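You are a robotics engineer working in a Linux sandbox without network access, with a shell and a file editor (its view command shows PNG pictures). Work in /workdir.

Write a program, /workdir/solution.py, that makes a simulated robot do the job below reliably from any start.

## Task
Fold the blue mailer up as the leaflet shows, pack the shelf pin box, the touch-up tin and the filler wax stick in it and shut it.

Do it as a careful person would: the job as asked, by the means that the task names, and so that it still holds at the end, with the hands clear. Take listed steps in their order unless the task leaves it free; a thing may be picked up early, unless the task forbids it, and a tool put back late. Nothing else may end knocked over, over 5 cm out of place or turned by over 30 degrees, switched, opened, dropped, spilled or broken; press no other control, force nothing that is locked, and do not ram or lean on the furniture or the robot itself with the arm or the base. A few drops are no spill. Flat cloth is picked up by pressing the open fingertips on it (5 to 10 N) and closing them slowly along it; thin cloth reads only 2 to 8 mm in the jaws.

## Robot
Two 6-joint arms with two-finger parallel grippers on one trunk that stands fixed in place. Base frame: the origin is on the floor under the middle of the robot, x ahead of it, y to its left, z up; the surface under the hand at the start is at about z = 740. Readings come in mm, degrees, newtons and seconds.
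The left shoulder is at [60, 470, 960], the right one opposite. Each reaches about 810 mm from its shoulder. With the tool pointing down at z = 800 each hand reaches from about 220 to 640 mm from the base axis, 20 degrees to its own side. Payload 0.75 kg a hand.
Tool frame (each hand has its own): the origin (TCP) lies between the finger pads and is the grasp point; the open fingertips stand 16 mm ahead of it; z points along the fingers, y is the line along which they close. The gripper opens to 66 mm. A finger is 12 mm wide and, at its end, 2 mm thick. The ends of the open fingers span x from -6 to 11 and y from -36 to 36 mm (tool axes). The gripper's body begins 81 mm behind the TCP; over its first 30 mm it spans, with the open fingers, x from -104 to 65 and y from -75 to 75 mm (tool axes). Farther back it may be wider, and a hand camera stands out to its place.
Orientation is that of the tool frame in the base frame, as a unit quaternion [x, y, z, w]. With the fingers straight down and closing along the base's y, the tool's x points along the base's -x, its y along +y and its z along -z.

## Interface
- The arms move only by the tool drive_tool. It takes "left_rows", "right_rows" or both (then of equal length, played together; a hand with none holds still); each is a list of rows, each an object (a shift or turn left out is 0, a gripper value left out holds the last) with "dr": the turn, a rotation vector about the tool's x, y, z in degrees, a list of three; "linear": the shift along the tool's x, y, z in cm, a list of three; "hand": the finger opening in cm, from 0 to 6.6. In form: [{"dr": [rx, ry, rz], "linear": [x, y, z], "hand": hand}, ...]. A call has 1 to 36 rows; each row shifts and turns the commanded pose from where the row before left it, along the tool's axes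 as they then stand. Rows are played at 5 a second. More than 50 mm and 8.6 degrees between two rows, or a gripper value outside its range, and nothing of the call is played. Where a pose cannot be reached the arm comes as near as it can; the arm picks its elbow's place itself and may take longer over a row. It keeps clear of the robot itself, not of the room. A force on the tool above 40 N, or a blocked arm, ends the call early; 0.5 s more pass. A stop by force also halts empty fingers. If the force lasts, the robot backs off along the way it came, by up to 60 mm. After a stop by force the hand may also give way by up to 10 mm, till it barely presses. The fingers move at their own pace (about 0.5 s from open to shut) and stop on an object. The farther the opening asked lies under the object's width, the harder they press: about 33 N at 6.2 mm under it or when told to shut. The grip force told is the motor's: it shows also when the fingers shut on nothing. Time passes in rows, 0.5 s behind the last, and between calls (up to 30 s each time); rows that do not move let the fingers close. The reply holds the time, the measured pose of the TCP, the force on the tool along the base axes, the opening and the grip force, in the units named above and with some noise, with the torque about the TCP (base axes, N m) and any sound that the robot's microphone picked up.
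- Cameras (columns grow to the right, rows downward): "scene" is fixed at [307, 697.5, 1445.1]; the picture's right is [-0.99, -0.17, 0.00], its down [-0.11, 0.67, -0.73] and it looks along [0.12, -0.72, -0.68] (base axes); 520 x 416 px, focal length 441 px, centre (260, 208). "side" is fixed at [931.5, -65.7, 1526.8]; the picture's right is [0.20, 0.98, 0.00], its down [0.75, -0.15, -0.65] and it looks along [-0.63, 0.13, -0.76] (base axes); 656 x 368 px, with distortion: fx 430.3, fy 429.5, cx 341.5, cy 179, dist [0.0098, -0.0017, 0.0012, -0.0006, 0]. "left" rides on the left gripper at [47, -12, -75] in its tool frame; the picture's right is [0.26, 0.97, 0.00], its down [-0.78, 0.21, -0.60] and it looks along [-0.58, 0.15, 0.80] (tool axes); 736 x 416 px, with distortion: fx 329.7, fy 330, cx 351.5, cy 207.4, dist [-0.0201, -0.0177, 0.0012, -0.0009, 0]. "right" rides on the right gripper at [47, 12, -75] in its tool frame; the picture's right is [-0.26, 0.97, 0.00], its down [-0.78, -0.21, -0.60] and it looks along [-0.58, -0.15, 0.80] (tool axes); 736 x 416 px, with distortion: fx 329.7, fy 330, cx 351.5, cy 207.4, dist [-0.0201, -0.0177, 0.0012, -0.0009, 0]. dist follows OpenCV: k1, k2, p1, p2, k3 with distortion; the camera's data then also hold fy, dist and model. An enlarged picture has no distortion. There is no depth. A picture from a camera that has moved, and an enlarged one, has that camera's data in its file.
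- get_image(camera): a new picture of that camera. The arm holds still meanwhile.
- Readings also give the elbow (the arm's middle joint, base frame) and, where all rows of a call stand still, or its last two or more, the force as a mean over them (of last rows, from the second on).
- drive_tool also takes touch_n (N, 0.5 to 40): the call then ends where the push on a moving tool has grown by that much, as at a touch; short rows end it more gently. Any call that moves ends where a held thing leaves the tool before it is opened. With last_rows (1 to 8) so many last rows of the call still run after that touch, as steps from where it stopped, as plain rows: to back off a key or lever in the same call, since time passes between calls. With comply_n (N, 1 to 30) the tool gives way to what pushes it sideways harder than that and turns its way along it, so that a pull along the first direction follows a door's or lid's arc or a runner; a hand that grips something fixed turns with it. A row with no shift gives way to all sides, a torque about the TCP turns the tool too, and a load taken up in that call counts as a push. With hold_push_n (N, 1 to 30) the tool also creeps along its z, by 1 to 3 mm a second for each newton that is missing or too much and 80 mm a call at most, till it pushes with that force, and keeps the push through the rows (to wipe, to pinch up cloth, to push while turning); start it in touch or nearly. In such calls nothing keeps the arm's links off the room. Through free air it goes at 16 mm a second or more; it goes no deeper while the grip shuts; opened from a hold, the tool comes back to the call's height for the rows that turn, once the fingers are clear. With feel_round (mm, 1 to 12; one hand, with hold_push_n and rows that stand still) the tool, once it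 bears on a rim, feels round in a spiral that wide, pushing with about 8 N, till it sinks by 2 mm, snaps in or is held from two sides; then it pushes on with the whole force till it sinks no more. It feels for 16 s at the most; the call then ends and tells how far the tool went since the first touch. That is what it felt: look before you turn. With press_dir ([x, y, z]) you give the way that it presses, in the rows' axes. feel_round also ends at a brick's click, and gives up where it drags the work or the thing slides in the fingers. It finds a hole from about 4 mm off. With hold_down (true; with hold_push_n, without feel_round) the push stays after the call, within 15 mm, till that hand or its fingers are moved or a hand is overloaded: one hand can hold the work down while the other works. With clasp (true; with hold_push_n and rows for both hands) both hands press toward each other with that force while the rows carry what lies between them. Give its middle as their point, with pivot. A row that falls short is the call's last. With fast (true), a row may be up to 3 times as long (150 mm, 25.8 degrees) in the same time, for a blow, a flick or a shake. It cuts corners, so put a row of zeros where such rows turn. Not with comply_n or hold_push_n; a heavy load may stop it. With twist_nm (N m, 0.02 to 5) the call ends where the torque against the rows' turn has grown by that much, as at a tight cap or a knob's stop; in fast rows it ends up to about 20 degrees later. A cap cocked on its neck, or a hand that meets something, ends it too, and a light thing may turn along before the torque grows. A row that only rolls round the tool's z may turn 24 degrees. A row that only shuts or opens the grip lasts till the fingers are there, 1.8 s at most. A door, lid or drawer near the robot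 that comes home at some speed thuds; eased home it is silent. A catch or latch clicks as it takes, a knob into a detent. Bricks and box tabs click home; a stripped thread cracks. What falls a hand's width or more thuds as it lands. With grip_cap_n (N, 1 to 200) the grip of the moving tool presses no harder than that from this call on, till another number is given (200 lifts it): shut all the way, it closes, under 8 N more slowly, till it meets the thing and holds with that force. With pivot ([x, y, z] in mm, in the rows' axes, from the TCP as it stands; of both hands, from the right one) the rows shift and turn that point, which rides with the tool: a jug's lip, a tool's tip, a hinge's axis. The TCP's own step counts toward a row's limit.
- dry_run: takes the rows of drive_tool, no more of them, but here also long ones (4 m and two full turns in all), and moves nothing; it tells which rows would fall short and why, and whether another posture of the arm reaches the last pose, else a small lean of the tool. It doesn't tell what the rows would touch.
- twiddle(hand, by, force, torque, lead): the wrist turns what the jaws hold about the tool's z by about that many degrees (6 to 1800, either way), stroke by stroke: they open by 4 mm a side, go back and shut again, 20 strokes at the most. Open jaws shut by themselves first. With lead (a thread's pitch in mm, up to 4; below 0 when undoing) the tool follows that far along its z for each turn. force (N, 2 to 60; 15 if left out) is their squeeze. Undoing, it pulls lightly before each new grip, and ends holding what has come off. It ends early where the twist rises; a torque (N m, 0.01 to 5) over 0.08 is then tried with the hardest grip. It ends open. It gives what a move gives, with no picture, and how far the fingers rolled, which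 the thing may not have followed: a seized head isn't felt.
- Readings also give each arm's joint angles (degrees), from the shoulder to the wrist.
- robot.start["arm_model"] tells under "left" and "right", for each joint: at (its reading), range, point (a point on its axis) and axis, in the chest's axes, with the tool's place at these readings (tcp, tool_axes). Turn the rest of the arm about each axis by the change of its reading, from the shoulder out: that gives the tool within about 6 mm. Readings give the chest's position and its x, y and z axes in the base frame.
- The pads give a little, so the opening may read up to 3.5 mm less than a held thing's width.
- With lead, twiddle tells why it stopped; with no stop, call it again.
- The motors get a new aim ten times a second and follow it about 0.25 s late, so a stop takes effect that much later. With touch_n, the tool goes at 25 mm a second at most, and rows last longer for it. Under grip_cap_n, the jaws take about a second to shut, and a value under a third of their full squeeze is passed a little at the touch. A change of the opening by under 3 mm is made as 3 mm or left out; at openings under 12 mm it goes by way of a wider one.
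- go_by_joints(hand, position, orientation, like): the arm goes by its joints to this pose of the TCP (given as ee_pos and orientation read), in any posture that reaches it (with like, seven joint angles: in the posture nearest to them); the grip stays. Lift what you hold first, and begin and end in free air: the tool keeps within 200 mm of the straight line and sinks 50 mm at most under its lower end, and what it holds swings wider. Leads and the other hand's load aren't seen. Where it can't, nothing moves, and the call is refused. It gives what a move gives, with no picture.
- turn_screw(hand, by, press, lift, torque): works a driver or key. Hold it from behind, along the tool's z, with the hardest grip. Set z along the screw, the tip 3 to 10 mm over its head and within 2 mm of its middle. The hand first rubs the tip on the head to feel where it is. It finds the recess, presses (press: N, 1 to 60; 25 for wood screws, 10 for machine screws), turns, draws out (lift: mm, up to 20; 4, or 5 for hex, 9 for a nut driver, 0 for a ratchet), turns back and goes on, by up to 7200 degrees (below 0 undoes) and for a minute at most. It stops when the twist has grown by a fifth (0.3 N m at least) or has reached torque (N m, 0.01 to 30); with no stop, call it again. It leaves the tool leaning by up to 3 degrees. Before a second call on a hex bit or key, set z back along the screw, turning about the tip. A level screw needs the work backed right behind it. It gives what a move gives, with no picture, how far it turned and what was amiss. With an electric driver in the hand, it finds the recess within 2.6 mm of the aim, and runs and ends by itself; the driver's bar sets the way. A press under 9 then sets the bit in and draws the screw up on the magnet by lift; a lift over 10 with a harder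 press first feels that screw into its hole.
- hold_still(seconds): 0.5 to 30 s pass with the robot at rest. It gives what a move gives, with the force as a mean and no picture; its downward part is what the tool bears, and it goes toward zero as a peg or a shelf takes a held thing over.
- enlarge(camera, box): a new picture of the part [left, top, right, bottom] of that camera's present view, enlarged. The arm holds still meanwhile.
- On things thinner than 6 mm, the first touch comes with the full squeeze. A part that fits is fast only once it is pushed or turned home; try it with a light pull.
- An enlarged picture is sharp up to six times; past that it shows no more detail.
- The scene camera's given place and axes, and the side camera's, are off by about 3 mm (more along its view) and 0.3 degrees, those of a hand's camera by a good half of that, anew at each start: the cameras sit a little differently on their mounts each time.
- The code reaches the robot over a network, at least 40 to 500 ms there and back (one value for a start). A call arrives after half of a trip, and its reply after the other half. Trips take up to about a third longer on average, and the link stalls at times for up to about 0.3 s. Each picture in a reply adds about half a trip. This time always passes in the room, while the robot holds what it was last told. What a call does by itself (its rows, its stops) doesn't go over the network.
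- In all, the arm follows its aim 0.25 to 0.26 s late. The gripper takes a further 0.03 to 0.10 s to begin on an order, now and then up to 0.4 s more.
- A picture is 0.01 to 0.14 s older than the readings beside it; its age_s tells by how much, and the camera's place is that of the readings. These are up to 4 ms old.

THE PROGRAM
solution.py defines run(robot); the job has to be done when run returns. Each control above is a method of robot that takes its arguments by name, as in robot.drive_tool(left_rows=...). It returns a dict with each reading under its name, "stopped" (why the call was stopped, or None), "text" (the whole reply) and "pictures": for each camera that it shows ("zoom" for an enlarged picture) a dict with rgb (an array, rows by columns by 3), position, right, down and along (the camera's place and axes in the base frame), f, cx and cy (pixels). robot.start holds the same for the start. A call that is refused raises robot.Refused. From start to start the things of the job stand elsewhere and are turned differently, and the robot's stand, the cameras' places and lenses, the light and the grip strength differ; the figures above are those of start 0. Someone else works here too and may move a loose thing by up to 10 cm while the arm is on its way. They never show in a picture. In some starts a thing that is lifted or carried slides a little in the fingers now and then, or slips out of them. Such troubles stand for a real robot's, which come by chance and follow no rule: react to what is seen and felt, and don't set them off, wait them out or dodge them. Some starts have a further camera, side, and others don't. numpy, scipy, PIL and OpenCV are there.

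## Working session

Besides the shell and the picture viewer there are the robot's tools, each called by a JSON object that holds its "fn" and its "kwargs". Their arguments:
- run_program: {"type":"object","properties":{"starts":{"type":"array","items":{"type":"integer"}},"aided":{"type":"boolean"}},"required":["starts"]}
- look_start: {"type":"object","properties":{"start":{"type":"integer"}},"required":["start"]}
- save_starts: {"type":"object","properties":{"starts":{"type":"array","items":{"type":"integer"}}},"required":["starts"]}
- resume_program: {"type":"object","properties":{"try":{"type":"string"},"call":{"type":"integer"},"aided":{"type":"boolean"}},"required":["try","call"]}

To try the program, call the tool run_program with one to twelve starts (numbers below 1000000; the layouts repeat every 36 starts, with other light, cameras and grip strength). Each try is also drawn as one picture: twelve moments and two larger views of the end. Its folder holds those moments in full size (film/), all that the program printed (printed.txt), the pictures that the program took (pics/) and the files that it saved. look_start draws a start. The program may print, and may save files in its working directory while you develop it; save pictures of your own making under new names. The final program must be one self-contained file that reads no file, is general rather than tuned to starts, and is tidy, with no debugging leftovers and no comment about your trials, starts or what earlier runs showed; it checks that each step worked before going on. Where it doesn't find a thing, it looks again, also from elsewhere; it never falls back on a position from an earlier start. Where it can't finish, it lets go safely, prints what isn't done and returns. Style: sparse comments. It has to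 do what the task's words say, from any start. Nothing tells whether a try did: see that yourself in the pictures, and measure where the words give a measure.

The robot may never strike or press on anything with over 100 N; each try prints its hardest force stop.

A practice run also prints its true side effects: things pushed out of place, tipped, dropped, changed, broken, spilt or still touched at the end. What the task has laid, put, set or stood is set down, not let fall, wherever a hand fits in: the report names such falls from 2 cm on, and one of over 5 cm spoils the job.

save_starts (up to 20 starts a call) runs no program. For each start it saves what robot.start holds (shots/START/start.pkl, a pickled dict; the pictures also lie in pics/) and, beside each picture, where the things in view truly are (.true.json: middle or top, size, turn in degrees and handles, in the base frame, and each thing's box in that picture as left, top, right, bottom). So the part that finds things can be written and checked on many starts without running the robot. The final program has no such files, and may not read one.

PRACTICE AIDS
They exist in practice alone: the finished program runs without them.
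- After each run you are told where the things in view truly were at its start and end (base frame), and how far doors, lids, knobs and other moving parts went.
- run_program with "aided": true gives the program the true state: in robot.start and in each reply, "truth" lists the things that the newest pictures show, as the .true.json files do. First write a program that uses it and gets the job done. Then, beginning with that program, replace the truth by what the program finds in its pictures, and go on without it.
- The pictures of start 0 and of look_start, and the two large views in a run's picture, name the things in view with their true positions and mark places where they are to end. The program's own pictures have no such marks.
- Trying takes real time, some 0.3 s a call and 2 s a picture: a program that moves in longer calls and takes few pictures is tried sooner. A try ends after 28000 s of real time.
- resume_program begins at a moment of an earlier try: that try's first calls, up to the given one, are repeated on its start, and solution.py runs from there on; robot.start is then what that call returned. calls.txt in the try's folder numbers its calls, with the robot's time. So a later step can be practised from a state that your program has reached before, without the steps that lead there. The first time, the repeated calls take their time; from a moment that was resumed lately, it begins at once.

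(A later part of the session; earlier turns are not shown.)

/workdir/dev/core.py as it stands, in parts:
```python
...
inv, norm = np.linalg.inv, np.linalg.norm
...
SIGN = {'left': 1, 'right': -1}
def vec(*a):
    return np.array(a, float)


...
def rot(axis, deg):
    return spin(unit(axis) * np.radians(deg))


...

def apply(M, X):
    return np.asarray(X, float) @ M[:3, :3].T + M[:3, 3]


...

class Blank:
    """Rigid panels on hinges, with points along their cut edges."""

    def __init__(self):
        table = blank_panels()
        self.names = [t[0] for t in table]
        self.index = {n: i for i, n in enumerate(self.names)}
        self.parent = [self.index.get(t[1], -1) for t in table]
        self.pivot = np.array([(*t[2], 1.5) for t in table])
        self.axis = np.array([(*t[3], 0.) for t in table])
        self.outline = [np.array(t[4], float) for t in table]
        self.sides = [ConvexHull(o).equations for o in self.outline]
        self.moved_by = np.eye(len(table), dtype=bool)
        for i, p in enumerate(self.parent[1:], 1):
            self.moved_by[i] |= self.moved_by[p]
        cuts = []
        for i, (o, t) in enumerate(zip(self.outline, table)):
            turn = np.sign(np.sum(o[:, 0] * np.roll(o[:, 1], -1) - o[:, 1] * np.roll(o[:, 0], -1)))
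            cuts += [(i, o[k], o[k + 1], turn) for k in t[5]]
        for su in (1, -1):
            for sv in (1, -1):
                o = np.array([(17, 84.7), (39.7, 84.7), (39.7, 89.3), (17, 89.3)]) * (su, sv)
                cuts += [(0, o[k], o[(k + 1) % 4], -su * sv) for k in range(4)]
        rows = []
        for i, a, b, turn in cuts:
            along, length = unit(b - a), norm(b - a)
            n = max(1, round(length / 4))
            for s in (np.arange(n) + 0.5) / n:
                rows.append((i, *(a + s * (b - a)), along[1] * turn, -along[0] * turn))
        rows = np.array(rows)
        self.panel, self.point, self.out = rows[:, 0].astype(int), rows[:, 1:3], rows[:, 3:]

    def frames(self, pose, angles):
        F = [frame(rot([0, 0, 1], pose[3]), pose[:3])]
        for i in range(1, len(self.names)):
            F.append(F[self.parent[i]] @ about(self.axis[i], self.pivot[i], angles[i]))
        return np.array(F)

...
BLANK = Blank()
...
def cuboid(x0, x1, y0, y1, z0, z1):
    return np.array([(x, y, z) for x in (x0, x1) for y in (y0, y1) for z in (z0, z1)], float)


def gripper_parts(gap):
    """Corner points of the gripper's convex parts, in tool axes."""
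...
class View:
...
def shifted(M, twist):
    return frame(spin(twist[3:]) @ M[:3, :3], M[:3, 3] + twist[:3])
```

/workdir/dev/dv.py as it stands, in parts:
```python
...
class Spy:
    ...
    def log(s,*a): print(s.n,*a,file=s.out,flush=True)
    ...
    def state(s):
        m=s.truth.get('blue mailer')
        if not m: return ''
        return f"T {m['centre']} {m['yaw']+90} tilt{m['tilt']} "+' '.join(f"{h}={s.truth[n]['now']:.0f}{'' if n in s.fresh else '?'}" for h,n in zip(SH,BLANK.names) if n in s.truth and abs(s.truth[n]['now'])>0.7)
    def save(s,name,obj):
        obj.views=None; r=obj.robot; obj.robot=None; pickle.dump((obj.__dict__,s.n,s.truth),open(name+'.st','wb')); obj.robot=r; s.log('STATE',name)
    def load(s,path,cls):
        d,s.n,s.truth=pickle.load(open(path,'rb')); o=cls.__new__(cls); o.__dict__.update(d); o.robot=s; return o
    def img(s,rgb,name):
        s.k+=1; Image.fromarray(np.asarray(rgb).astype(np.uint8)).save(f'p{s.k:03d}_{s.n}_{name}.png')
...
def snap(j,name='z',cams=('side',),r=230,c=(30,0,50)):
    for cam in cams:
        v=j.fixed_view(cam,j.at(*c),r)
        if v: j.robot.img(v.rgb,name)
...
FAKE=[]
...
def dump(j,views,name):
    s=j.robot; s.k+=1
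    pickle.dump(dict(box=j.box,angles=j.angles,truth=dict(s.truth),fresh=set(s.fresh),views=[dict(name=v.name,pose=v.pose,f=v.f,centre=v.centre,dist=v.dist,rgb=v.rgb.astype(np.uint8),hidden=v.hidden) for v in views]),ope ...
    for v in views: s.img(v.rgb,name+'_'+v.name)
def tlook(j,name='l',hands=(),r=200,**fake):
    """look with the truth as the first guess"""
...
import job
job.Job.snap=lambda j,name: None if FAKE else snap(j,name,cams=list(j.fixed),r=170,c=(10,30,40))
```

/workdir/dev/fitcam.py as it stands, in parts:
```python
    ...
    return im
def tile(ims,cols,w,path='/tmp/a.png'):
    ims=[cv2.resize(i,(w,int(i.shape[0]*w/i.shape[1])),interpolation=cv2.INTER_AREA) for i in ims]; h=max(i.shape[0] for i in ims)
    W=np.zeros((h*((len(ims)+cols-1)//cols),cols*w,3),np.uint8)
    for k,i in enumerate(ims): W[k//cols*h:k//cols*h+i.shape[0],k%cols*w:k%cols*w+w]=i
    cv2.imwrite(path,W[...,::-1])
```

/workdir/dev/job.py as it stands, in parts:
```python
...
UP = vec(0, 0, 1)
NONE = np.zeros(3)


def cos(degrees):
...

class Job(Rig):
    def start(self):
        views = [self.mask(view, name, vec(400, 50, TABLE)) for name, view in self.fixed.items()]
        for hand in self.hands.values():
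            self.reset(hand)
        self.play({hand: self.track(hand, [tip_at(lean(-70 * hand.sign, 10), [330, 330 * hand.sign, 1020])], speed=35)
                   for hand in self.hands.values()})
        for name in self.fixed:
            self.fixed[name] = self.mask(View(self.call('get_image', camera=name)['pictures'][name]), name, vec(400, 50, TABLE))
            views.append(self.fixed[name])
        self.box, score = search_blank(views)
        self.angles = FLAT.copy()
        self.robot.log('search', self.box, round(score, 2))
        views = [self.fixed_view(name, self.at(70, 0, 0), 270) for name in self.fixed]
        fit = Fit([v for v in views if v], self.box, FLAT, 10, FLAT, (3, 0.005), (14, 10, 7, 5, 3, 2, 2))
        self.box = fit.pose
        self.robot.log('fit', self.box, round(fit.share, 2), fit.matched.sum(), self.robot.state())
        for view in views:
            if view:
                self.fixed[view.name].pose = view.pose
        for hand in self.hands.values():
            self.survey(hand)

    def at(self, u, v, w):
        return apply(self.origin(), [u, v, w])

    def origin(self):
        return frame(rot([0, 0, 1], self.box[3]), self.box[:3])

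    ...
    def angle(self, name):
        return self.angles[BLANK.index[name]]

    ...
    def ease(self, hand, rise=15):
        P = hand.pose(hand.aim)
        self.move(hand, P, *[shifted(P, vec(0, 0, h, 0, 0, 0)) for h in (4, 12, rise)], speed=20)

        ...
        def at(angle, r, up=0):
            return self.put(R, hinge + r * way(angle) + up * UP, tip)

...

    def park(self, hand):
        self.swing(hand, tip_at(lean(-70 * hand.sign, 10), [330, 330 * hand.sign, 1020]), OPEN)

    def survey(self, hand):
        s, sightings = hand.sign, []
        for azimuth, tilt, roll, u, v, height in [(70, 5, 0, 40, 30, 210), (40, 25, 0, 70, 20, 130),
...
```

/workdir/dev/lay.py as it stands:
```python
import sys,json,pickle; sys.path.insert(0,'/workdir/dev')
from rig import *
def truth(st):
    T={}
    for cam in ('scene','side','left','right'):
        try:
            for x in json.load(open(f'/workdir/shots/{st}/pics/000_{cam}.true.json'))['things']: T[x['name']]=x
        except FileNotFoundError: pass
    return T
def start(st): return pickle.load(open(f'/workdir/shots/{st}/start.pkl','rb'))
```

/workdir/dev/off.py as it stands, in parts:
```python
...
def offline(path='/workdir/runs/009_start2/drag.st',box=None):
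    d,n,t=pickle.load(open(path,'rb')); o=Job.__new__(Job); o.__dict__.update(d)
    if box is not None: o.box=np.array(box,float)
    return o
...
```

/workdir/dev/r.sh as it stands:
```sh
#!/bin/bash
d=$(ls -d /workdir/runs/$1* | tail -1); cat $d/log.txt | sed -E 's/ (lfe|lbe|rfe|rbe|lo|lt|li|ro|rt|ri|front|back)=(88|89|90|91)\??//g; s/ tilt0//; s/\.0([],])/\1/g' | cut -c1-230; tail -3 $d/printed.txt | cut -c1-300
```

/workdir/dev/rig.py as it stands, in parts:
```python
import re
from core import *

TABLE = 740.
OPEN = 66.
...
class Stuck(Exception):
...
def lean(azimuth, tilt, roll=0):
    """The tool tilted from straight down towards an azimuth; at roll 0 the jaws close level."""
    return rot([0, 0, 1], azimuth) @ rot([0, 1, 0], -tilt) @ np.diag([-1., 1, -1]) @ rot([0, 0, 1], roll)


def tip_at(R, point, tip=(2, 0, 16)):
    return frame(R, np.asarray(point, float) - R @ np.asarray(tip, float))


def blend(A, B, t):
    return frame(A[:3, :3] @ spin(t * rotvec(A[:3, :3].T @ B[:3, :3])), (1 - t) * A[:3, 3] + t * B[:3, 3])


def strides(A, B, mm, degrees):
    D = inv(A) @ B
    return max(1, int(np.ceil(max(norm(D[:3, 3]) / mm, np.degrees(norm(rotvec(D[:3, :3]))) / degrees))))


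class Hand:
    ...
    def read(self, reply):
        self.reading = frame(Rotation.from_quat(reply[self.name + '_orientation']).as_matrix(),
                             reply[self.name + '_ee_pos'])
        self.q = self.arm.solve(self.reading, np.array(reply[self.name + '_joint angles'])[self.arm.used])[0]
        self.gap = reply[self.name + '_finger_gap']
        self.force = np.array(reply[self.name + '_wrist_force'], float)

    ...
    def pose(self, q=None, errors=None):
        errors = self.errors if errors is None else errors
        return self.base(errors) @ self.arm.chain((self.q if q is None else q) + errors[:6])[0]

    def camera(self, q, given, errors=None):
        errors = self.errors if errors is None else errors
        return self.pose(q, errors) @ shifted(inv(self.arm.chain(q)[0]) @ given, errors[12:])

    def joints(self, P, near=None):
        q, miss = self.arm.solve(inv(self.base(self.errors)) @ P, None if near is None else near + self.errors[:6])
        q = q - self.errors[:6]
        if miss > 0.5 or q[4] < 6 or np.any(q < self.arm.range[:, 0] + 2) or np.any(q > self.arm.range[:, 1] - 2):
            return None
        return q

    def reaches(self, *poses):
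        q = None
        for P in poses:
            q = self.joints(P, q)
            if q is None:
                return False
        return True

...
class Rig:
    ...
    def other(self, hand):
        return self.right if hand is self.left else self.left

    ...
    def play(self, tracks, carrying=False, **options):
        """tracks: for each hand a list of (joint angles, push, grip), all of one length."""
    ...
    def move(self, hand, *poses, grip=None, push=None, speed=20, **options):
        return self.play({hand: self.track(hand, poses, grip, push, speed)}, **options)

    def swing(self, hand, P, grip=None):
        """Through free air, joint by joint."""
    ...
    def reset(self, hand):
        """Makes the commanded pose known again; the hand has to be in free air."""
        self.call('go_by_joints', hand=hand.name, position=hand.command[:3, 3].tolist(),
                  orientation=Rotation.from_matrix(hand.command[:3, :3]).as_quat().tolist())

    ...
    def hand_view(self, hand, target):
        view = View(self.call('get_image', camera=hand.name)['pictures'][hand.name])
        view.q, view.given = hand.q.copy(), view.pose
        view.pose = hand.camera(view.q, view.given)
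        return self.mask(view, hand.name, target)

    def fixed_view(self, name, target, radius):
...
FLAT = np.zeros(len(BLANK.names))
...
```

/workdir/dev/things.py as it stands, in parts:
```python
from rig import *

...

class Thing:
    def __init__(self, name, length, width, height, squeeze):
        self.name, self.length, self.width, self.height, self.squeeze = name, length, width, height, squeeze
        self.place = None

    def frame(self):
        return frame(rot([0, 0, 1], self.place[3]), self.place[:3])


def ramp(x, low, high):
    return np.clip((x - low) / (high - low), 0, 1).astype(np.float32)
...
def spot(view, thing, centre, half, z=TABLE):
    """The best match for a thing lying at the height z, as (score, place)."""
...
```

```bash
cd /workdir/dev; python3 - <<'E'
s=open('things.py').read()
s=s.replace('''class Thing:
    def __init__(self, name, length, width, height, squeeze):
        self.name, self.length, self.width, self.height, self.squeeze = name, length, width, height, squeeze
        self.place = None

    def frame(self):
        return frame(rot([0, 0, 1], self.place[3]), self.place[:3])
''','''class Thing:
    def __init__(self, name, size, side, berth, pitches):
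        self.name, (self.length, self.width, self.height) = name, size
        self.side, self.berth, self.pitches = side, berth, pitches
        self.place, self.packed = None, False

    def corners(self, place=None):
        x, y = self.length / 2, self.width / 2
        return apply(placed(self.place if place is None else place), cuboid(-x, x, -y, y, 0, self.height))
''')
open('things.py','w').write(s)
s=open('core.py').read()
s=s.replace('''def apply(M, X):''','''def placed(place):
    """The frame of something that stands at x, y, z, turned about the vertical."""
    return frame(rot([0, 0, 1], place[3]), place[:3])


def apply(M, X):''')
s=s.replace("F = [frame(rot([0, 0, 1], pose[3]), pose[:3])]","F = [placed(pose)]")
open('core.py','w').write(s)
s=open('job.py').read()
s=s.replace('from rig import *','from things import *')
s=s.replace("return frame(rot([0, 0, 1], self.box[3]), self.box[:3])","return placed(self.box)")
s=s.replace('''NONE = np.zeros(3)
''','''NONE = np.zeros(3)
HOME = vec(360, 0, TABLE, 0)
''')
s=s.replace('''class Job(Rig):
    def start(self):
''','''def raised(P, height):
    return shifted(P, vec(0, 0, height, 0, 0, 0))


class Job(Rig):
    def start(self):
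        self.things = [Thing('shelf pin box', (70, 44, 18), 'left', (3, 35, 180), (0, 8)),
                       Thing('touch-up tin', (48, 48, 18), 'left', (0, -46, -90), (15,)),
                       Thing('filler wax stick', (80, 20, 17), 'right', (3, -5, 180), (0, 8))]
''')
s+='''
    # ------------------------------------------------------------ finding and moving the things

    def peer(self, hand, target, height=270):
        """A view of a point from the hand's camera."""
        for tilt in (-22, -8, 8, 24, 40):
            R = lean(hand.bearing(target), tilt)
            sight = R @ [-0.55, 0.14 * hand.sign, 0.82]
            P = tip_at(R, target + sight * height / sight[2], (47, -12 * hand.sign, -75))
            if P[0, 3] > 230 and hand.reaches(P):
                self.swing(hand, P, OPEN)
                return self.hand_view(hand, target)

    def guesses(self, thing):
        if thing.place is not None:
            yield thing.place
        s, hand = SIGN[thing.side], self.hands[thing.side]
        for x, y in ((480, 330), (330, 380), (500, 130), (330, 130), (450, -150), (400, -380)):
            eyes, target = hand if y > 0 else self.other(hand), vec(x, s * y, TABLE)
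            self.park(self.other(eyes))
            for look in [lambda: self.peer(eyes, target, 330)] + [lambda name=name: self.fixed_view(name, target, 220) for name in self.fixed]:
                view = look()
                score, place = spot(view, thing, target, 210) if view else (0, None)
                self.seen(view, thing, score, place)
                if score > 0.45:
                    yield place

    def sight(self, thing, view, place, half):
        score, found = spot(view, thing, place, half, place[2]) if view else (0, None)
        if score > 0.4 and half >= 100:
            score, found = spot(view, thing, found, 50, place[2])
        self.seen(view, thing, score, found)
        return found if score > 0.55 else None

    def find(self, thing):
        for guess in self.guesses(thing):
            hand = self.hands[thing.side] if SIGN[thing.side] * guess[1] > -60 else self.other(self.hands[thing.side])
            self.park(self.other(hand))
            thing.place = self.sight(thing, self.peer(hand, guess[:3]), guess, 120)
            if thing.place is not None:
                return hand
        raise Stuck('the %s is not found' % thing.name)

    def clear(self, hand, P, gap, thing):
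        """Whether the gripper keeps off the table, the bench, the box and the other things."""
        F = BLANK.frames(self.box, self.angles)
        points = [apply(M, X) for M, X in zip(F, BLANK.grid)]
        points += [t.corners() for t in self.things if t is not thing and t.place is not None]
        points = apply(inv(P), np.vstack(points))
        for k, X in enumerate(gripper_parts(gap)):
            sides, Y = ConvexHull(X).equations, apply(P, X)
            if (points @ sides[:, :3].T + sides[:, 3]).max(1).min() < 3 or Y[:, 2].min() < TABLE + (0 if k < 2 else 12):
                return False
            if Y[:, 0].min() < 182 and Y[:, 2].min() < 843:
                return False
        return True

    def grasps(self, hand, thing, pitches, rolls=(0,)):
        """Ways to take a thing: its frame, and the tool's pose in that frame."""
        gap = min(OPEN, thing.width + 24)
        yaws = thing.place[3] + vec(0, 180)
        if thing.length == thing.width:
            yaws = hand.bearing(thing.place) + vec(0, 30, -30, 60, -60, 90, -90)
        for pitch, roll in sorted(product(pitches, rolls), key=lambda p: abs(p[0]) + 3 * abs(p[1])):
            grasp = tip_at(rot([1, 0, 0], roll) @ lean(0, pitch), [0.1 * pitch, 0, 7 + 0.03 * pitch])
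            for yaw in yaws:
                M = placed([*thing.place[:3], yaw])
                if hand.reaches(raised(M @ grasp, 90), M @ grasp) and self.clear(hand, M @ grasp, gap, thing):
                    yield M, grasp

    def passable(self, hand, poses):
        return hand.reaches(*[blend(A, B, t) for A, B in zip(poses, poses[1:]) for t in (0, 0.25, 0.5, 0.75, 1)])

    def way_in(self, hand, thing):
        """The tool's way from the thing to its place in the box."""
        u, v, yaw = thing.berth
        for turn in (0, 180)[:1 + (thing.length != thing.width)]:
            for M, grasp in self.grasps(hand, thing, thing.pitches):
                end, side = [self.origin() @ placed([u, v, 3, yaw + turn]) @ grasp for v in (v, 200 * hand.sign)]
                start = M @ grasp
                low = [raised(start, 30), raised(side, 27), raised(side, 78)]
                near = hand.sign * apply(inv(self.origin()), M[:3, 3])[1] < 200
                way = [start, *([raised(start, 180), raised(end, 180)] if near else low), raised(end, 78), end]
                if self.passable(hand, way):
                    return way

    def way_aside(self, hand, thing):
        """The tool's way from the thing to a free place on the hand's side."""
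        others = [t.place for t in self.things if t is not thing and t.place is not None]
        spots = [vec(x, y * hand.sign, TABLE) for x, y in ((430, 420), (340, 420), (430, 490), (340, 490), (510, 420))]
        spots = [p for p in spots if all(norm(p - other[:3]) > 100 for other in others)]
        for M, grasp in self.grasps(hand, thing, (0, 8, 16, 24, 32, 40, 48), (0, 7, -7, 14, -14)):
            yaw = np.degrees(np.arctan2(M[1, 0], M[0, 0]))
            for p, turn in product(spots, (0, 30, -30, 60, -60, 90, -90)):
                start, end = M @ grasp, placed([*p, yaw + turn]) @ grasp
                height = 30 if self.angle('front') < 10 or hand.sign * M[1, 3] > 200 else 180
                way = [start, raised(start, height), raised(end, height), end]
                if self.passable(hand, way) and self.clear(hand, end, OPEN, thing):
                    return way

    def take(self, hand, thing, plan):
        """Grips the thing where a last look shows it, and gives the planned way."""
        gap = min(OPEN, thing.width + 24)
        for _ in range(3):
            way, before = plan(hand, thing), thing.place
            if way is None:
                raise Stuck('the %s is out of reach' % thing.name)
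            hover = raised(way[0], 75) @ frame(np.eye(3), [15, 0, 0])
            self.swing(hand, raised(hover, 70) if hand.reaches(raised(hover, 70)) else hover, OPEN)
            self.move(hand, hover if hand.reaches(hover) else raised(way[0], 75))
            thing.place = self.sight(thing, self.hand_view(hand, before[:3]), before, 50)
            if thing.place is None:
                thing.place = before
                raise Stuck('the %s has been moved' % thing.name)
            way = plan(hand, thing)
            if way and strides(hand.pose(), raised(way[0], 75), 45, 25) == 1:
                break
        else:
            raise Stuck('the %s does not lie still' % thing.name)
        self.move(hand, raised(way[0], 28), raised(way[0], 12), grip=gap, speed=16)
        self.move(hand, raised(way[0], 5), way[0], speed=5)
        self.robot.log('down', hand.pose()[:3, 3] - way[0][:3, 3], hand.force)
        if hand.pose()[2, 3] > way[0][2, 3] + 3.5:
            raise Stuck('the fingers have landed on something')
        self.move(hand, *[way[0]] * 7, grip=0, grip_cap_n=9)
        self.robot.log('grip', hand.gap)
        if not self.holds(hand, thing):
            raise Stuck('the %s is not in the fingers' % thing.name)
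        return way

    def holds(self, hand, thing):
        return -4.5 < hand.gap - thing.width < 3

    def carry(self, hand, thing, plan):
        way = self.take(hand, thing, plan)
        end = way[-1] @ inv(way[0]) @ placed(thing.place)
        self.move(hand, raised(way[0], 8), *way[1:-1], speed=25, carrying=True)
        self.robot.log('carried', hand.gap)
        self.snap('held', hand)
        if not self.holds(hand, thing):
            raise Stuck('the %s has slipped out' % thing.name)
        self.move(hand, raised(way[-1], 20), speed=10, carrying=True)
        self.move(hand, raised(way[-1], -1), speed=4, carrying=True)
        self.robot.log('set', hand.pose()[:3, 3] - way[-1][:3, 3], hand.force, hand.gap)
        if hand.pose()[2, 3] > way[-1][2, 3] + 12:
            self.robot.log('WARNING high')
        thing.place = vec(*end[:3, 3], np.degrees(np.arctan2(end[1, 0], end[0, 0])))
        self.move(hand, *[way[-1]] * 3, grip=thing.width + 5, grip_cap_n=200)
        self.move(hand, raised(way[-1], 25), raised(way[-1], 100), speed=15)

    def pack(self, thing):
        hand = self.find(thing)
        if hand.name != thing.side or not self.way_in(hand, thing):
            self.carry(hand, thing, self.way_aside)
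            hand = self.find(thing)
        self.carry(hand, thing, self.way_in)
        self.sight(thing, self.peer(hand, thing.place[:3]), thing.place, 60)

    # ------------------------------------------------------------ making room

    def slide_path(self, turning=True):
        goal = HOME if turning else vec(*HOME[:3], self.box[3])
        via = vec(min(self.box[0], 340) if abs(self.box[3]) > 5 else goal[0], *goal[1:])
        return [*np.linspace(self.box, via, 7), goal]

    def in_the_way(self, thing):
        """Whether the thing lies where the blank will slide or the hands will work."""
        u, v, _ = apply(inv(placed(HOME)), thing.corners()).T
        for u0, u1, v0, v1 in ((-140, 65, -345, 345), (65, 240, -165, 275), (240, 300, -100, 100)):
            if u.max() > u0 and u.min() < u1 and v.max() > v0 and v.min() < v1:
                return True
        flat = np.vstack(BLANK.grid)
        swept = np.vstack([apply(placed(p), flat) for p in self.slide_path()])
        x, y, _ = abs(apply(inv(placed(thing.place)), swept)).T
        return bool(np.any((x < thing.length / 2 + 22) & (y < thing.width / 2 + 22)))

    def make_room(self):
        for thing in self.things:
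            self.find(thing)
        for thing in self.things:
            if self.in_the_way(thing):
                self.carry(self.find(thing), thing, self.way_aside)
                self.find(thing)
        for hand in self.hands.values():
            self.park(hand)

    def fingertip_path(self, hand, path, spots):
        for (u, v), tilt in product(spots, (8, 16, 24, 32, 40)):
            points = [apply(placed(p), [u, v * hand.sign, 3]) for p in path]
            poses = [tip_at(lean(hand.bearing(p), tilt), p, (8, 0, 16)) for p in points]
            if min(p[0] for p in points) > 265 and hand.reaches(raised(poses[0], 60), *poses):
                return poses

    def slide(self):
        """Slides the flat blank under the fingertips to where both hands reach all of it."""
        paths = {hand: self.fingertip_path(hand, self.slide_path(), ((0, 124), (85, 112), (165, 100), (0, 190)))
                 for hand in self.hands.values()}
        if not all(paths.values()):
            hand = self.left if self.box[1] > 0 else self.right
            paths = {hand: self.fingertip_path(hand, self.slide_path(False), ((45, 0), (45, 60), (100, 60)))}
            if not paths[hand]:
                raise Stuck('the blank is out of reach')
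        for hand, poses in paths.items():
            self.swing(hand, raised(poses[0], 60), 4)
            self.move(hand, raised(poses[0], 10))
            self.move(hand, poses[0], poses[0], push=[NONE, -9 * UP], speed=4)
        n = max(sum(strides(A, B, 9, 3) for A, B in zip(poses, poses[1:])) for poses in paths.values())
        tracks = {hand: [] for hand in paths}
        for hand, poses in paths.items():
            q = hand.aim
            for k, (A, B) in enumerate(zip(poses, poses[1:])):
                m = max(strides(p[k], p[k + 1], 9, 3) for p in paths.values())
                way = (B - A)[:3, 3] / max(norm((B - A)[:3, 3]), 1)
                for t in np.arange(1, m + 1) / m:
                    q = hand.joints(blend(A, B, t), q)
                    tracks[hand].append((q, 3.5 * way - 9 * UP, 4))
            tracks[hand].append((q, -9 * UP, 4))
        self.play(tracks)
        self.robot.log('slid', [(h.name, h.pose()[:3, 3] - p[-1][:3, 3], h.force) for h, p in paths.items()], self.robot.state())
        self.box = self.slide_path(len(paths) > 1)[-1].copy()
        for hand in paths:
            self.ease(hand, 70)
        for hand in paths:
            self.park(hand)
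'''
s=s.replace('''    def park(self, hand):
        self.swing(hand, tip_at(lean(-70 * hand.sign, 10), [330, 330 * hand.sign, 1020]), OPEN)
''','''    def park(self, hand):
        P = tip_at(lean(-70 * hand.sign, 10), [330, 330 * hand.sign, 1020])
        if strides(hand.pose(hand.aim), P, 15, 5) > 1:
            self.swing(hand, P, OPEN)
''')
s=s.replace("        n = max(sum(strides(A, B, 9, 3) for A, B in zip(poses, poses[1:])) for poses in paths.values())\n","")
open('job.py','w').write(s)
s=open('rig.py').read()
s=s.replace("import re\n","import re\nfrom itertools import product\n")
s=s.replace('''    def reaches(self, *poses):''','''    def bearing(self, point):
        x, y = point[:2] - self.arm.point[0, :2]
        return np.degrees(np.arctan2(y, x))

    def reaches(self, *poses):''')
open('rig.py','w').write(s)
s=open('core.py').read()
s=s.replace('''        self.moved_by = np.eye(''','''        self.grid = [spread(o, sides) for o, sides in zip(self.outline, self.sides)]
        self.moved_by = np.eye(''')
s=s.replace('''class Blank:''','''def spread(outline, sides, step=8):
    """Points all over a panel."""
    axes = [np.linspace(a, b, int((b - a) / step) + 2) for a, b in zip(outline.min(0), outline.max(0))]
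    points = np.stack(np.meshgrid(*axes, [1.5]), -1).reshape(-1, 3)
    return points[(points[:, :2] @ sides[:, :2].T + sides[:, 2]).max(1) < 1]


class Blank:''')
open('core.py','w').write(s)
s=open('dv.py').read()
s=s.replace("job.Job.snap=lambda j,name: None if FAKE else snap(j,name,cams=list(j.fixed),r=170,c=(10,30,40))",'''def _snap(j,name,hand=None):
    if FAKE: return
    if hand: j.robot.img(j.hand_view(hand,j.at(0,0,0)).rgb,name)
    else: snap(j,name,cams=list(j.fixed),r=170,c=(10,30,40))
job.Job.snap=_snap
def _seen(j,view,thing,score,place):
    if view is None or FAKE: return
    t=j.robot.truth.get(thing.name); s=j.robot; e=''
    if t and place is not None: e=f"err {place[:2]-t['centre'][:2]} {(place[3]-t['yaw']+90)%180-90 if thing.length!=thing.width else 0:.0f}"+('' if thing.name in s.fresh else '?')
    s.log('see',thing.name[:5],view.name,round(float(score),2),place if place is None else place[[0,1,3]],e); s.k+=1
    pickle.dump(dict(thing=thing.name,truth=t,place=place,views=[pack_view(view)]),open(f'i{s.k:03d}.pkl','wb'))
job.Job.seen=_seen
def pack_view(v): return dict(name=v.name,pose=v.pose,f=v.f,centre=v.centre,dist=v.dist,rgb=v.rgb.astype(np.uint8),hidden=v.hidden)
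def unpack_view(d):
    v=View(dict(right=[1,0,0],down=[0,1,0],along=[0,0,1],position=[0,0,0],f=1,cx=0,cy=0,rgb=d['rgb'][:8,:8]))
    v.__dict__.update(d); v.rgb=d['rgb'].astype(np.float32); v.size=vec(*v.rgb.shape[1::-1])
    red,green,blue=np.moveaxis(v.rgb,2,0); v.blue=blue-red; v.hue=v.blue/(red+green+blue+30); v.slope=np.gradient(v.blue)[::-1]
    return v''')
open('dv.py','w').write(s)
E
cat > /tmp/t2.py <<'E'
import sys,time; sys.path.insert(0,'/workdir/dev')
from lay import *
from off import *
j=offline(); j.things=[Thing('shelf pin box', (70, 44, 18), 'left', (3, 35, 180), (0, 8)),Thing('touch-up tin', (48, 48, 18), 'left', (0, -46, -90), (15,)),Thing('filler wax stick', (80, 20, 17), 'right', (3, -5, 180), (0, 8))]
TR=A(front=90,back=90,fe=90,be=90,o=90,t=90,i=90,lid=-59,w=90,tuck=59)
def tilt(P): return round(np.degrees(np.arccos(-P[2,2])))
for st in range(36):
    t0=time.time()
    T=truth(st); m=T['blue mailer']; j.box=vec(*m['centre'][:2],740,m['yaw']+90); j.angles=FLAT.copy(); out=f'{st} {j.box[[0,1,3]]}'
    for t in j.things: t.place=vec(*T[t.name]['centre'][:2],740,T[t.name]['yaw']%180)
    for t in j.things:
        if j.in_the_way(t):
            w=j.way_aside(j.hands[t.side],t)
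            if w is None: out+=f' {t.name[:3]}:NOWAY{t.place}'; continue
            e=w[-1]@inv(w[0])@placed(t.place); t.place=vec(*e[:3,3],np.degrees(np.arctan2(e[1,0],e[0,0]))); out+=f' {t.name[:3]}:park{tilt(w[0])}'
    ps=[j.fingertip_path(h,j.slide_path(),((0, 124), (85, 112), (165, 100), (0, 190))) for h in j.hands.values()]
    out+=' drag '+' '.join('-' if p is None else f'{apply(inv(j.origin())@p[0],[8,0,16])[:2].round()}t{tilt(p[0])}' for p in ps)
    j.box=HOME.copy(); j.angles=TR
    for t in j.things:
        w=j.way_in(j.hands[t.side],t)
        if w is None:
            w=j.way_aside(j.hands[t.side],t); out+=' aside'+('NO' if w is None else str(tilt(w[0])))
        else: out+=f' in{tilt(w[0])}{"b" if w[-1][0,0]<-.5 else ""}'
    print(out,round(time.time()-t0,1))
E
python3 /tmp/t2.py
```

```text
0 [366.  38. -10.] she:park0 drag [ -0. 124.]t8 [  -0. -124.]t8 in0 in15 in0 0.1
1 [345.  48.   8.] fil:park16 drag [ -0. 124.]t8 [  -0. -124.]t8 in0 in15 in0 0.2
2 [355.  51.  -8.] tou:park0 fil:park0 drag [  0. 124.]t8 [   0. -124.]t8 in0 in15 in0 0.1
3 [313. 129.  28.] she:park0 drag [ 85. 112.]t8 [   0. -124.]t8 in0 in15 aside32 0.8
4 [379. 103.  22.] she:park0 fil:park0 drag [ -0. 124.]t8 [  -0. -124.]t8 in0 in15 in0 0.1
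5 [355. 107.  33.] drag [  0. 124.]t8 [  -0. -124.]t8 in0 in15 in0 0.1
6 [336.  65.  -9.] she:park0 tou:park0 fil:park0 drag [  0. 124.]t8 [  -0. -124.]t8 in0 in15 in0 0.2
7 [367.  38. -32.] she:park0 fil:park0 drag [ -0. 124.]t8 [  -0. -124.]t8 in0 in15 in0 0.1
8 [370. 100. -26.] she:park0 drag [ -0. 124.]t8 [  -0. -124.]t8 in0 in15 in0 0.1
9 [339.  70.  12.] drag [  0. 124.]t8 [   0. -124.]t8 in0 in15 in0 0.1
10 [302.  78. -26.] fil:park0 drag [ -0. 124.]t8 [  85. -112.]t8 in0 in15 in0 0.1
11 [341.  45. -12.] fil:park0 drag [ -0. 124.]t8 [  -0. -124.]t8 in0 in15 in0 0.1
12 [352.   4.  38.] she:park0 fil:park11 drag [ -0. 124.]t8 [  -0. -124.]t8 in0 in15 in0 0.4
13 [306.  43.  -4.] she:park0 drag [  0. 124.]t8 [   0. -124.]t8 in0 in15 in0 0.1
14 [305.  98. -12.] drag [  0. 124.]t8 [   0. -124.]t8 in0 in15 in0 0.1
15 [298.  91.   6.] she:park0 drag [ -0. 124.]t8 [   0. -124.]t8 in0 in15 in0 0.1
16 [398.  55.  39.] she:park0 tou:park0 drag [ -0. 124.]t8 [  -0. -124.]t8 in0 in15 in0 0.1
17 [319.  35.  19.] fil:park0 drag [  0. 124.]t8 [   0. -124.]t8 in0 in15 in0 0.1
18 [325. 136.  21.] she:park0 fil:park0 drag [  0. 124.]t8 [  -0. -124.]t8 in0 in15 in0 0.1
19 [272. 123.  -4.] she:park0 fil:park0 drag [ -0. 124.]t8 [  85. -112.]t8 in0 in15 in0 0.1
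20 [327.  48.   5.] she:park0 fil:park0 drag [ -0. 124.]t8 [   0. -124.]t8 in0 in15 in0 0.1
21 [329. 127.  16.] fil:park40 drag [ -0. 124.]t8 [  -0. -124.]t8 in0 in15 in0 0.7
22 [376.  13.  28.] she:park0 fil:park8 drag [ -0. 124.]t8 [   0. -124.]t8 in0 in15 in0 0.2
23 [332.  17.  -6.] tou:park0 fil:park0 drag [  0. 124.]t8 [  -0. -124.]t8 in0 in15 in0 0.1
24 [339.  17.   3.] she:park0 fil:park32 drag [  0. 124.]t8 [   0. -124.]t8 in0 in15 in0 0.6
25 [313.  73. -16.] she:park0 tou:park0 fil:park0 drag [ -0. 124.]t8 [  -0. -124.]t8 in0 in15 in0 0.2
26 [333.  79.   0.] she:park0 drag [  0. 124.]t8 [   0. -124.]t8 in0 in15 in0 0.1
27 [349.   5. -28.] tou:park0 fil:park0 drag [  0. 124.]t8 [   0. -124.]t8 in0 in15 in0 0.1
28 [352. 148.  23.] she:park0 drag [ -0. 124.]t8 [  -0. -124.]t8 in0 in15 aside7 0.5
29 [357. 127. -35.] she:park0 drag [  0. 124.]t8 [   0. -124.]t8 in0 in15 in0 0.1
30 [287.  90.  10.] she:park0 fil:park0 drag [ -0. 124.]t8 [   0. -124.]t8 in0 in15 in0 0.1
31 [329. 110. -22.] she:park0 fil:park16 drag [  0. 124.]t8 [  -0. -124.]t8 in0 in15 in0 0.3
32 [347. 152. -16.] she:park0 fil:park0 drag [  0. 124.]t8 [  -0. -124.]t8 in0 in15 in0 0.2
33 [343.  13.  29.] she:park0 fil:park0 drag [ -0. 124.]t8 [   0. -124.]t8 in0 in15 in0 0.1
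34 [398. 130.  26.] she:park0 drag [  0. 124.]t8 [  -0. -124.]t16 in0 in15 aside16 0.4
35 [349.  20.  24.] she:park0 fil:park0 drag [  0. 124.]t8 [  -0. -124.]t8 in0 in15 in0 0.1
```

```bash
cd /workdir; python3 - <<'E'
s=open('dev/job.py').read()
s=s.replace('''    def start(self):
        self.things = [Thing('shelf pin box', (70, 44, 18), 'left', (3, 35, 180), (0, 8)),
                       Thing('touch-up tin', (48, 48, 18), 'left', (0, -46, -90), (15,)),
                       Thing('filler wax stick', (80, 20, 17), 'right', (3, -5, 180), (0, 8))]
''','''    def start(self):
        self.things = [Thing(*row) for row in THINGS]
''')
s=s.replace('''HOME = vec(360, 0, TABLE, 0)
''','''HOME = vec(360, 0, TABLE, 0)
THINGS = [('shelf pin box', (70, 44, 18), 'left', (3, 35, 180), (0, 8)),
          ('touch-up tin', (48, 48, 18), 'left', (0, -46, -90), (15,)),
          ('filler wax stick', (80, 20, 17), 'right', (3, -5, 180), (0, 8))]
''')
open('dev/job.py','w').write(s)
E
cat > solution.py <<'E'
import sys; sys.path.insert(0,'/workdir/dev')
from dv import *
from job import *
def run(robot):
    spy=Spy(robot); j=spy.load('/workdir/runs/053_start2/flaps.st',Job)
    j.things=[Thing(*row) for row in THINGS]
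    for t in j.things:
        j.pack(t); snap(j,'in',cams=list(j.fixed),r=130,c=(0,0,30))
    for h in j.hands.values(): j.park(h)
    tlook(j,'packed'); spy.save('packed',j)
E
```

```text
(no output)
```

{"fn": "resume_program", "kwargs": {"try": "053_start2", "call": 416, "aided": true}}

```text
start 2: the program crashed; ended at 928 s after 10 calls; force stops 0; side effects: none; picture: runs/056_start2/film.png
truly, at the start (base frame, mm): blue mailer middle [355.0, 51.0, 741.0], turned -98.0 degrees; shelf pin box middle [428.0, 408.0, 749.0], turned -58.0 degrees; blue mailer inside top [359.0, 51.0, 743.0], turned -98.0 degrees; touch-up tin middle [602.0, 251.0, 749.0], turned -122.0 degrees; filler wax stick middle [445.0, -258.0, 748.0], turned -22.0 degrees; blue mailer right outer wall middle [338.0, -71.0, 741.0], turned to -0.0 degrees (shut 90.0, open 0.0); blue mailer right wall top middle [333.0, -105.0, 741.0], turned to 0.0 degrees (shut 90.0, open 0.0); blue mailer right back ear middle [421.0, -73.0, 741.0], turned to 0.0 degrees (shut 90.0, open 0.0); blue mailer right front ear middle [257.0, -50.0, 741.0], turned to -0.0 degrees (shut 90.0, open 0.0); blue mailer right inner wall middle [328.0, -138.0, 741.0], turned to 0.0 degrees (shut 90.0, open 0.0); blue mailer left inner wall middle [381.0, 241.0, 741.0], turned to 0.0 degrees (shut 90.0, open 0.0); blue mailer back wall middle [439.0, 40.0, 741.0], turned to -0.0 degrees (shut 90.0, open 0.0); blue mailer left wall top middle [376.0, 208.0, 741.0], turned to 0.0 degrees (shut 90.0, open 0.0); blue mailer front wall middle [271.0, 63.0, 741.0], turned to 0.0 degrees (shut 90.0, open 0.0); blue mailer right lid wing middle [506.0, -75.0, 741.0], turned to 0.0 degrees (shut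 90.0, open 0.0); blue mailer left outer wall middle [372.0, 174.0, 741.0], turned to -0.0 degrees (shut 90.0, open 0.0)
truly, at the end (base frame, mm): blue mailer middle [355.0, -4.0, 741.0], turned -91.0 degrees; shelf pin box middle [382.0, 481.0, 749.0], turned -59.0 degrees; blue mailer inside top [359.0, -4.0, 743.0], turned -91.0 degrees; touch-up tin middle [602.0, 251.0, 749.0], turned -122.0 degrees; filler wax stick middle [445.0, -258.0, 748.0], turned -22.0 degrees; blue mailer left back ear middle [387.0, 85.0, 770.0], turned to 89.5 degrees (shut 90.0, open 0.0); blue mailer left outer wall middle [357.0, 89.0, 772.0], turned to 89.5 degrees (shut 90.0, open 0.0); blue mailer right lid wing middle [440.0, -88.0, 850.0], turned to 89.8 degrees (shut 90.0, open 0.0); blue mailer left wall top middle [357.0, 86.0, 803.0], turned to 89.2 degrees (shut 90.0, open 0.0); blue mailer left inner wall middle [357.0, 82.0, 773.0], turned to 90.2 degrees (shut 90.0, open 0.0); blue mailer right wall top middle [353.0, -94.0, 803.0], turned to 90.4 degrees (shut 90.0, open 0.0); blue mailer left lid wing middle [443.0, 76.0, 850.0], turned to 89.2 degrees (shut 90.0, open 0.0); blue mailer right outer wall middle [353.0, -98.0, 772.0], turned to 89.5 degrees (shut 90.0, open 0.0); blue mailer right inner wall middle [353.0, -91.0, 772.0], turned to 89.0 degrees (shut 90.0, open 0.0); blue mailer tuck flap middle [497.0, -7.0, 885.0], turned to 58.7 degrees (shut 90.0, open 0.0); blue mailer lid middle [453.0, -6.0, 830.0], turned to -58.2 degrees (shut 90.0, open 0.0)
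truly, parts that move: blue mailer right outer wall turns from 90 (shut) to 0 (open) degrees: -0 at the start, -0 to 89.5 on the way, 89.5 at the end; blue mailer right wall top turns from 90 (shut) to 0 (open) degrees: 0 at the start, 0 to 90.4 on the way, 90.4 at the end; blue mailer right back ear turns from 90 (shut) to 0 (open) degrees: 0 at the start, 0 to 0 on the way, 0 at the end; blue mailer right front ear turns from 90 (shut) to 0 (open) degrees: -0 at the start, -0 to 89.5 on the way, 89.5 at the end; blue mailer right inner wall turns from 90 (shut) to 0 (open) degrees: 0 at the start, 0 to 89 on the way, 89 at the end; blue mailer left inner wall turns from 90 (shut) to 0 (open) degrees: 0 at the start, 0 to 90.2 on the way, 90.2 at the end; blue mailer back wall turns from 90 (shut) to 0 (open) degrees: -0 at the start, -0 to 90.8 on the way, 90.3 at the end; blue mailer left wall top turns from 90 (shut) to 0 (open) degrees: 0 at the start, 0 to 89.2 on the way, 89.2 at the end
Traceback (most recent call last):
  File "solution.py", line 8, in run
    j.pack(t); snap(j,'in',cams=list(j.fixed),r=130,c=(0,0,30))
    ~~~~~~^^^
  File "/workdir/dev/job.py", line 652, in pack
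    self.carry(hand, thing, self.way_in)
    ~~~~~~~~~~^^^^^^^^^^^^^^^^^^^^^^^^^^
  File "/workdir/dev/job.py", line 631, in carry
    way = self.take(hand, thing, plan)
  File "/workdir/dev/job.py", line 624, in take
    raise Stuck('the %s is not in the fingers' % thing.name)
rig.Stuck: the shelf pin box is not in the fingers
```

```bash
cd /workdir; dev/r.sh 056 | head -20; ls runs/056_start2 runs/056_start2/pics; tail -14 runs/056_start2/calls.txt | cut -c1-200; cat > dev/iv.py <<'E'
import sys,glob; sys.path.insert(0,'/workdir/dev')
from dv import *
fs=sorted(f for p in sys.argv[1].split(',') for f in glob.glob('/workdir/runs/'+p)); cols=int(sys.argv[2]); w=int(sys.argv[3]); ims=[]
for f in fs:
    d=pickle.load(open(f,'rb'))
    for v in d['views']:
        im=v['rgb'].copy(); e=cv2.morphologyEx(v['hidden'],cv2.MORPH_GRADIENT,np.ones((2,2),np.uint8))>0; im[e]=(255,255,0)
        im=cv2.resize(im,(w,int(w*im.shape[0]/im.shape[1])),interpolation=cv2.INTER_AREA); cv2.putText(im,f.split('runs/')[1][:-4],(3,12),0,0.4,(255,255,0)); ims.append(im)
h=max(i.shape[0] for i in ims); W=np.zeros((h*((len(ims)+cols-1)//cols),cols*w,3),np.uint8)
for k,i in enumerate(ims): W[k//cols*h:k//cols*h+i.shape[0],k%cols*w:k%cols*w+w]=i
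Image.fromarray(W).save('/tmp/a.png'); print(len(ims),W.shape)
E
python3 dev/iv.py '056*/i*.pkl' 2 600
```

```text
418 see shelf left 0.78 [432. 408. 120.] err [4. 0.] -2
420 see shelf left 0.88 [430. 410. 123.] err [2. 2.] 1
423 see shelf left 0.94 [429. 411. 123.] err [1. 3.] 1
425 down [-1.9  0.3  2.3] [2.5 0.1 2.9]
426 grip 0.7
  File "/workdir/dev/job.py", line 624, in take
    raise Stuck('the %s is not in the fingers' % thing.name)
rig.Stuck: the shelf pin box is not in the fingers
runs/056_start2:
calls.txt
film
film.png
i001.pkl
i002.pkl
i003.pkl
log.txt
pics
printed.txt
solution.py

runs/056_start2/pics:
488_zoom.json
488_zoom.png
490_left.json
490_left.png
492_left.json
492_left.png
495_left.json
495_left.png
413 905.0 s drive_tool
414 909.2 s drive_tool
415 909.3 s enlarge
416 909.4 s enlarge
417 912.3 s drive_tool
418 912.4 s get_image
419 914.2 s drive_tool
420 914.3 s get_image
421 917.6 s drive_tool
422 919.0 s drive_tool
423 919.1 s get_image
424 921.3 s drive_tool
425 922.5 s drive_tool
426 928.3 s drive_tool
3 (678, 1200, 3)
```

View /tmp/a.png

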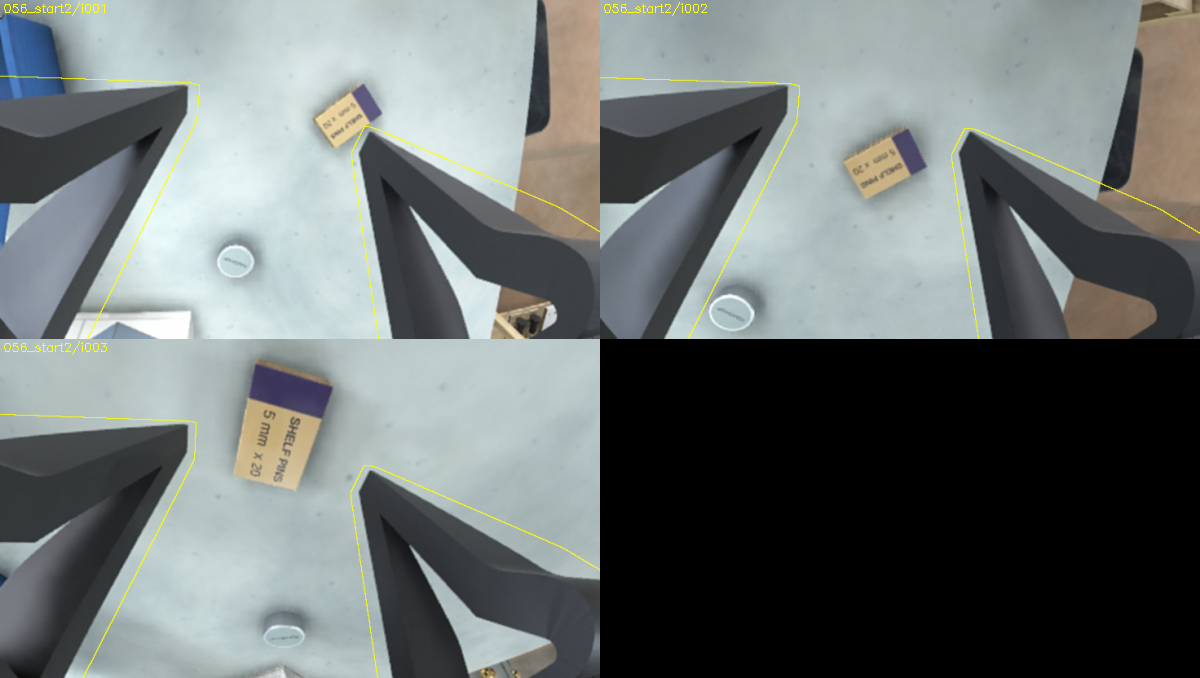

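```bash
cd /workdir; python3 - <<'E'
s=open('dev/job.py').read()
s=s.replace('''    def pack(self, thing):
''','''    def let_go(self):
        """Gets both hands clear from wherever a step has left them."""
        for hand in sorted(self.hands.values(), key=lambda hand: norm(hand.push)):
            if self.parked(hand):
                continue
            P, gap = hand.pose(hand.aim), min(OPEN, hand.gap + 12)
            back = P @ frame(np.eye(3), [0, 0, -85])
            for way in ([back, raised(back, 60)], [back], [raised(P, 120)], [raised(P, 50)]):
                try:
                    self.move(hand, P, P, *way, grip=gap, speed=14, grip_cap_n=200)
                    break
                except Stuck:
                    P = hand.pose(hand.aim)
            self.reset(hand)
            self.park(hand)

    def insist(self, step, *arguments, tries=4):
        for left in reversed(range(tries)):
            try:
                return step(*arguments)
            except Stuck as why:
                self.robot.log('STUCK', why)
                self.let_go()
                if not left:
                    raise

    def pack(self, thing):
''')
s=s.replace('''    def park(self, hand):
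        P = tip_at(lean(-70 * hand.sign, 10), [330, 330 * hand.sign, 1020])
        if strides(hand.pose(hand.aim), P, 15, 5) > 1:
            self.swing(hand, P, OPEN)
''','''    def parked(self, hand):
        return strides(hand.pose(hand.aim), rest_pose(hand), 25, 8) == 1

    def park(self, hand):
        if not self.parked(hand):
            self.swing(hand, rest_pose(hand), OPEN)
''')
s=s.replace('''class Job(Rig):''','''def rest_pose(hand):
    return tip_at(lean(-70 * hand.sign, 10), [330, 330 * hand.sign, 1020])


class Job(Rig):''')
s=s.replace("[tip_at(lean(-70 * hand.sign, 10), [330, 330 * hand.sign, 1020])], speed=35","[rest_pose(hand)], speed=35")
s=s.replace('''        if hand.pose()[2, 3] > way[0][2, 3] + 3.5:''','''        self.snap('down', hand)
        if hand.pose()[2, 3] > way[0][2, 3] + 5:''')
open('dev/job.py','w').write(s)
s=open('dev/dv.py').read()
s=s.replace("if hand: j.robot.img(j.hand_view(hand,j.at(0,0,0)).rgb,name)","if hand:\n        v=j.hand_view(hand,j.at(0,0,0)); j.robot.k+=1; pickle.dump(dict(views=[pack_view(v)],tool=hand.pose(),gap=hand.gap,truth=dict(j.robot.truth)),open(f'h{j.robot.k:03d}_{name}.pkl','wb'))")
open('dev/dv.py','w').write(s)
E
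sed -i 's/j.pack(t);/j.insist(j.pack,t);/' solution.py
```

```text
(no output)
```

{"fn": "resume_program", "kwargs": {"try": "053_start2", "call": 416, "aided": true}}

```text
start 2: the program ran to its end; ended at 1043 s after 79 calls; force stops 0; side effects: none; picture: runs/057_start2/film.png
truly, at the start (base frame, mm): blue mailer middle [355.0, 51.0, 741.0], turned -98.0 degrees; shelf pin box middle [428.0, 408.0, 749.0], turned -58.0 degrees; blue mailer inside top [359.0, 51.0, 743.0], turned -98.0 degrees; touch-up tin middle [602.0, 251.0, 749.0], turned -122.0 degrees; filler wax stick middle [445.0, -258.0, 748.0], turned -22.0 degrees; blue mailer right outer wall middle [338.0, -71.0, 741.0], turned to -0.0 degrees (shut 90.0, open 0.0); blue mailer right wall top middle [333.0, -105.0, 741.0], turned to 0.0 degrees (shut 90.0, open 0.0); blue mailer right back ear middle [421.0, -73.0, 741.0], turned to 0.0 degrees (shut 90.0, open 0.0); blue mailer right front ear middle [257.0, -50.0, 741.0], turned to -0.0 degrees (shut 90.0, open 0.0); blue mailer right inner wall middle [328.0, -138.0, 741.0], turned to 0.0 degrees (shut 90.0, open 0.0); blue mailer left inner wall middle [381.0, 241.0, 741.0], turned to 0.0 degrees (shut 90.0, open 0.0); blue mailer back wall middle [439.0, 40.0, 741.0], turned to -0.0 degrees (shut 90.0, open 0.0); blue mailer left wall top middle [376.0, 208.0, 741.0], turned to 0.0 degrees (shut 90.0, open 0.0); blue mailer front wall middle [271.0, 63.0, 741.0], turned to 0.0 degrees (shut 90.0, open 0.0); blue mailer right lid wing middle [506.0, -75.0, 741.0], turned to 0.0 degrees (shut 90.0, open 0.0); blue mailer left outer wall middle [372.0, 174.0, 741.0], turned to -0.0 degrees (shut 90.0, open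 0.0)
truly, at the end (base frame, mm): blue mailer middle [354.0, -4.0, 741.0], turned -91.0 degrees; shelf pin box middle [359.0, 31.0, 752.0], turned 178.0 degrees; blue mailer inside top [358.0, -4.0, 743.0], turned -91.0 degrees; touch-up tin middle [352.0, -55.0, 752.0], turned 168.0 degrees; filler wax stick middle [361.0, -12.0, 751.0], turned -1.0 degrees; blue mailer right lid wing middle [439.0, -89.0, 850.0], turned to 89.8 degrees (shut 90.0, open 0.0); blue mailer right wall top middle [352.0, -94.0, 803.0], turned to 90.3 degrees (shut 90.0, open 0.0); blue mailer left lid wing middle [443.0, 76.0, 850.0], turned to 89.1 degrees (shut 90.0, open 0.0); blue mailer left wall top middle [357.0, 86.0, 803.0], turned to 89.2 degrees (shut 90.0, open 0.0); blue mailer right outer wall middle [352.0, -98.0, 772.0], turned to 89.5 degrees (shut 90.0, open 0.0); blue mailer left outer wall middle [357.0, 89.0, 772.0], turned to 89.5 degrees (shut 90.0, open 0.0); blue mailer right inner wall middle [352.0, -91.0, 772.0], turned to 89.0 degrees (shut 90.0, open 0.0); blue mailer left inner wall middle [357.0, 82.0, 773.0], turned to 90.2 degrees (shut 90.0, open 0.0); blue mailer left back ear middle [387.0, 85.0, 770.0], turned to 89.5 degrees (shut 90.0, open 0.0); blue mailer tuck flap middle [496.0, -8.0, 885.0], turned to 58.7 degrees (shut 90.0, open 0.0); blue mailer lid middle [452.0, -7.0, 830.0], turned to -58.2 degrees (shut 90.0, open 0.0)
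truly, parts that move: blue mailer right outer wall turns from 90 (shut) to 0 (open) degrees: -0 at the start, -0 to 89.5 on the way, 89.5 at the end; blue mailer right wall top turns from 90 (shut) to 0 (open) degrees: 0 at the start, 0 to 90.4 on the way, 90.3 at the end; blue mailer right back ear turns from 90 (shut) to 0 (open) degrees: 0 at the start, 0 to 89.5 on the way, 89.5 at the end; blue mailer right front ear turns from 90 (shut) to 0 (open) degrees: -0 at the start, -0 to 89.5 on the way, 89.5 at the end; blue mailer right inner wall turns from 90 (shut) to 0 (open) degrees: 0 at the start, 0 to 89 on the way, 89 at the end; blue mailer left inner wall turns from 90 (shut) to 0 (open) degrees: 0 at the start, 0 to 90.2 on the way, 90.2 at the end; blue mailer back wall turns from 90 (shut) to 0 (open) degrees: -0 at the start, -0 to 90.3 on the way, 90.3 at the end; blue mailer left wall top turns from 90 (shut) to 0 (open) degrees: 0 at the start, 0 to 89.2 on the way, 89.2 at the end
```

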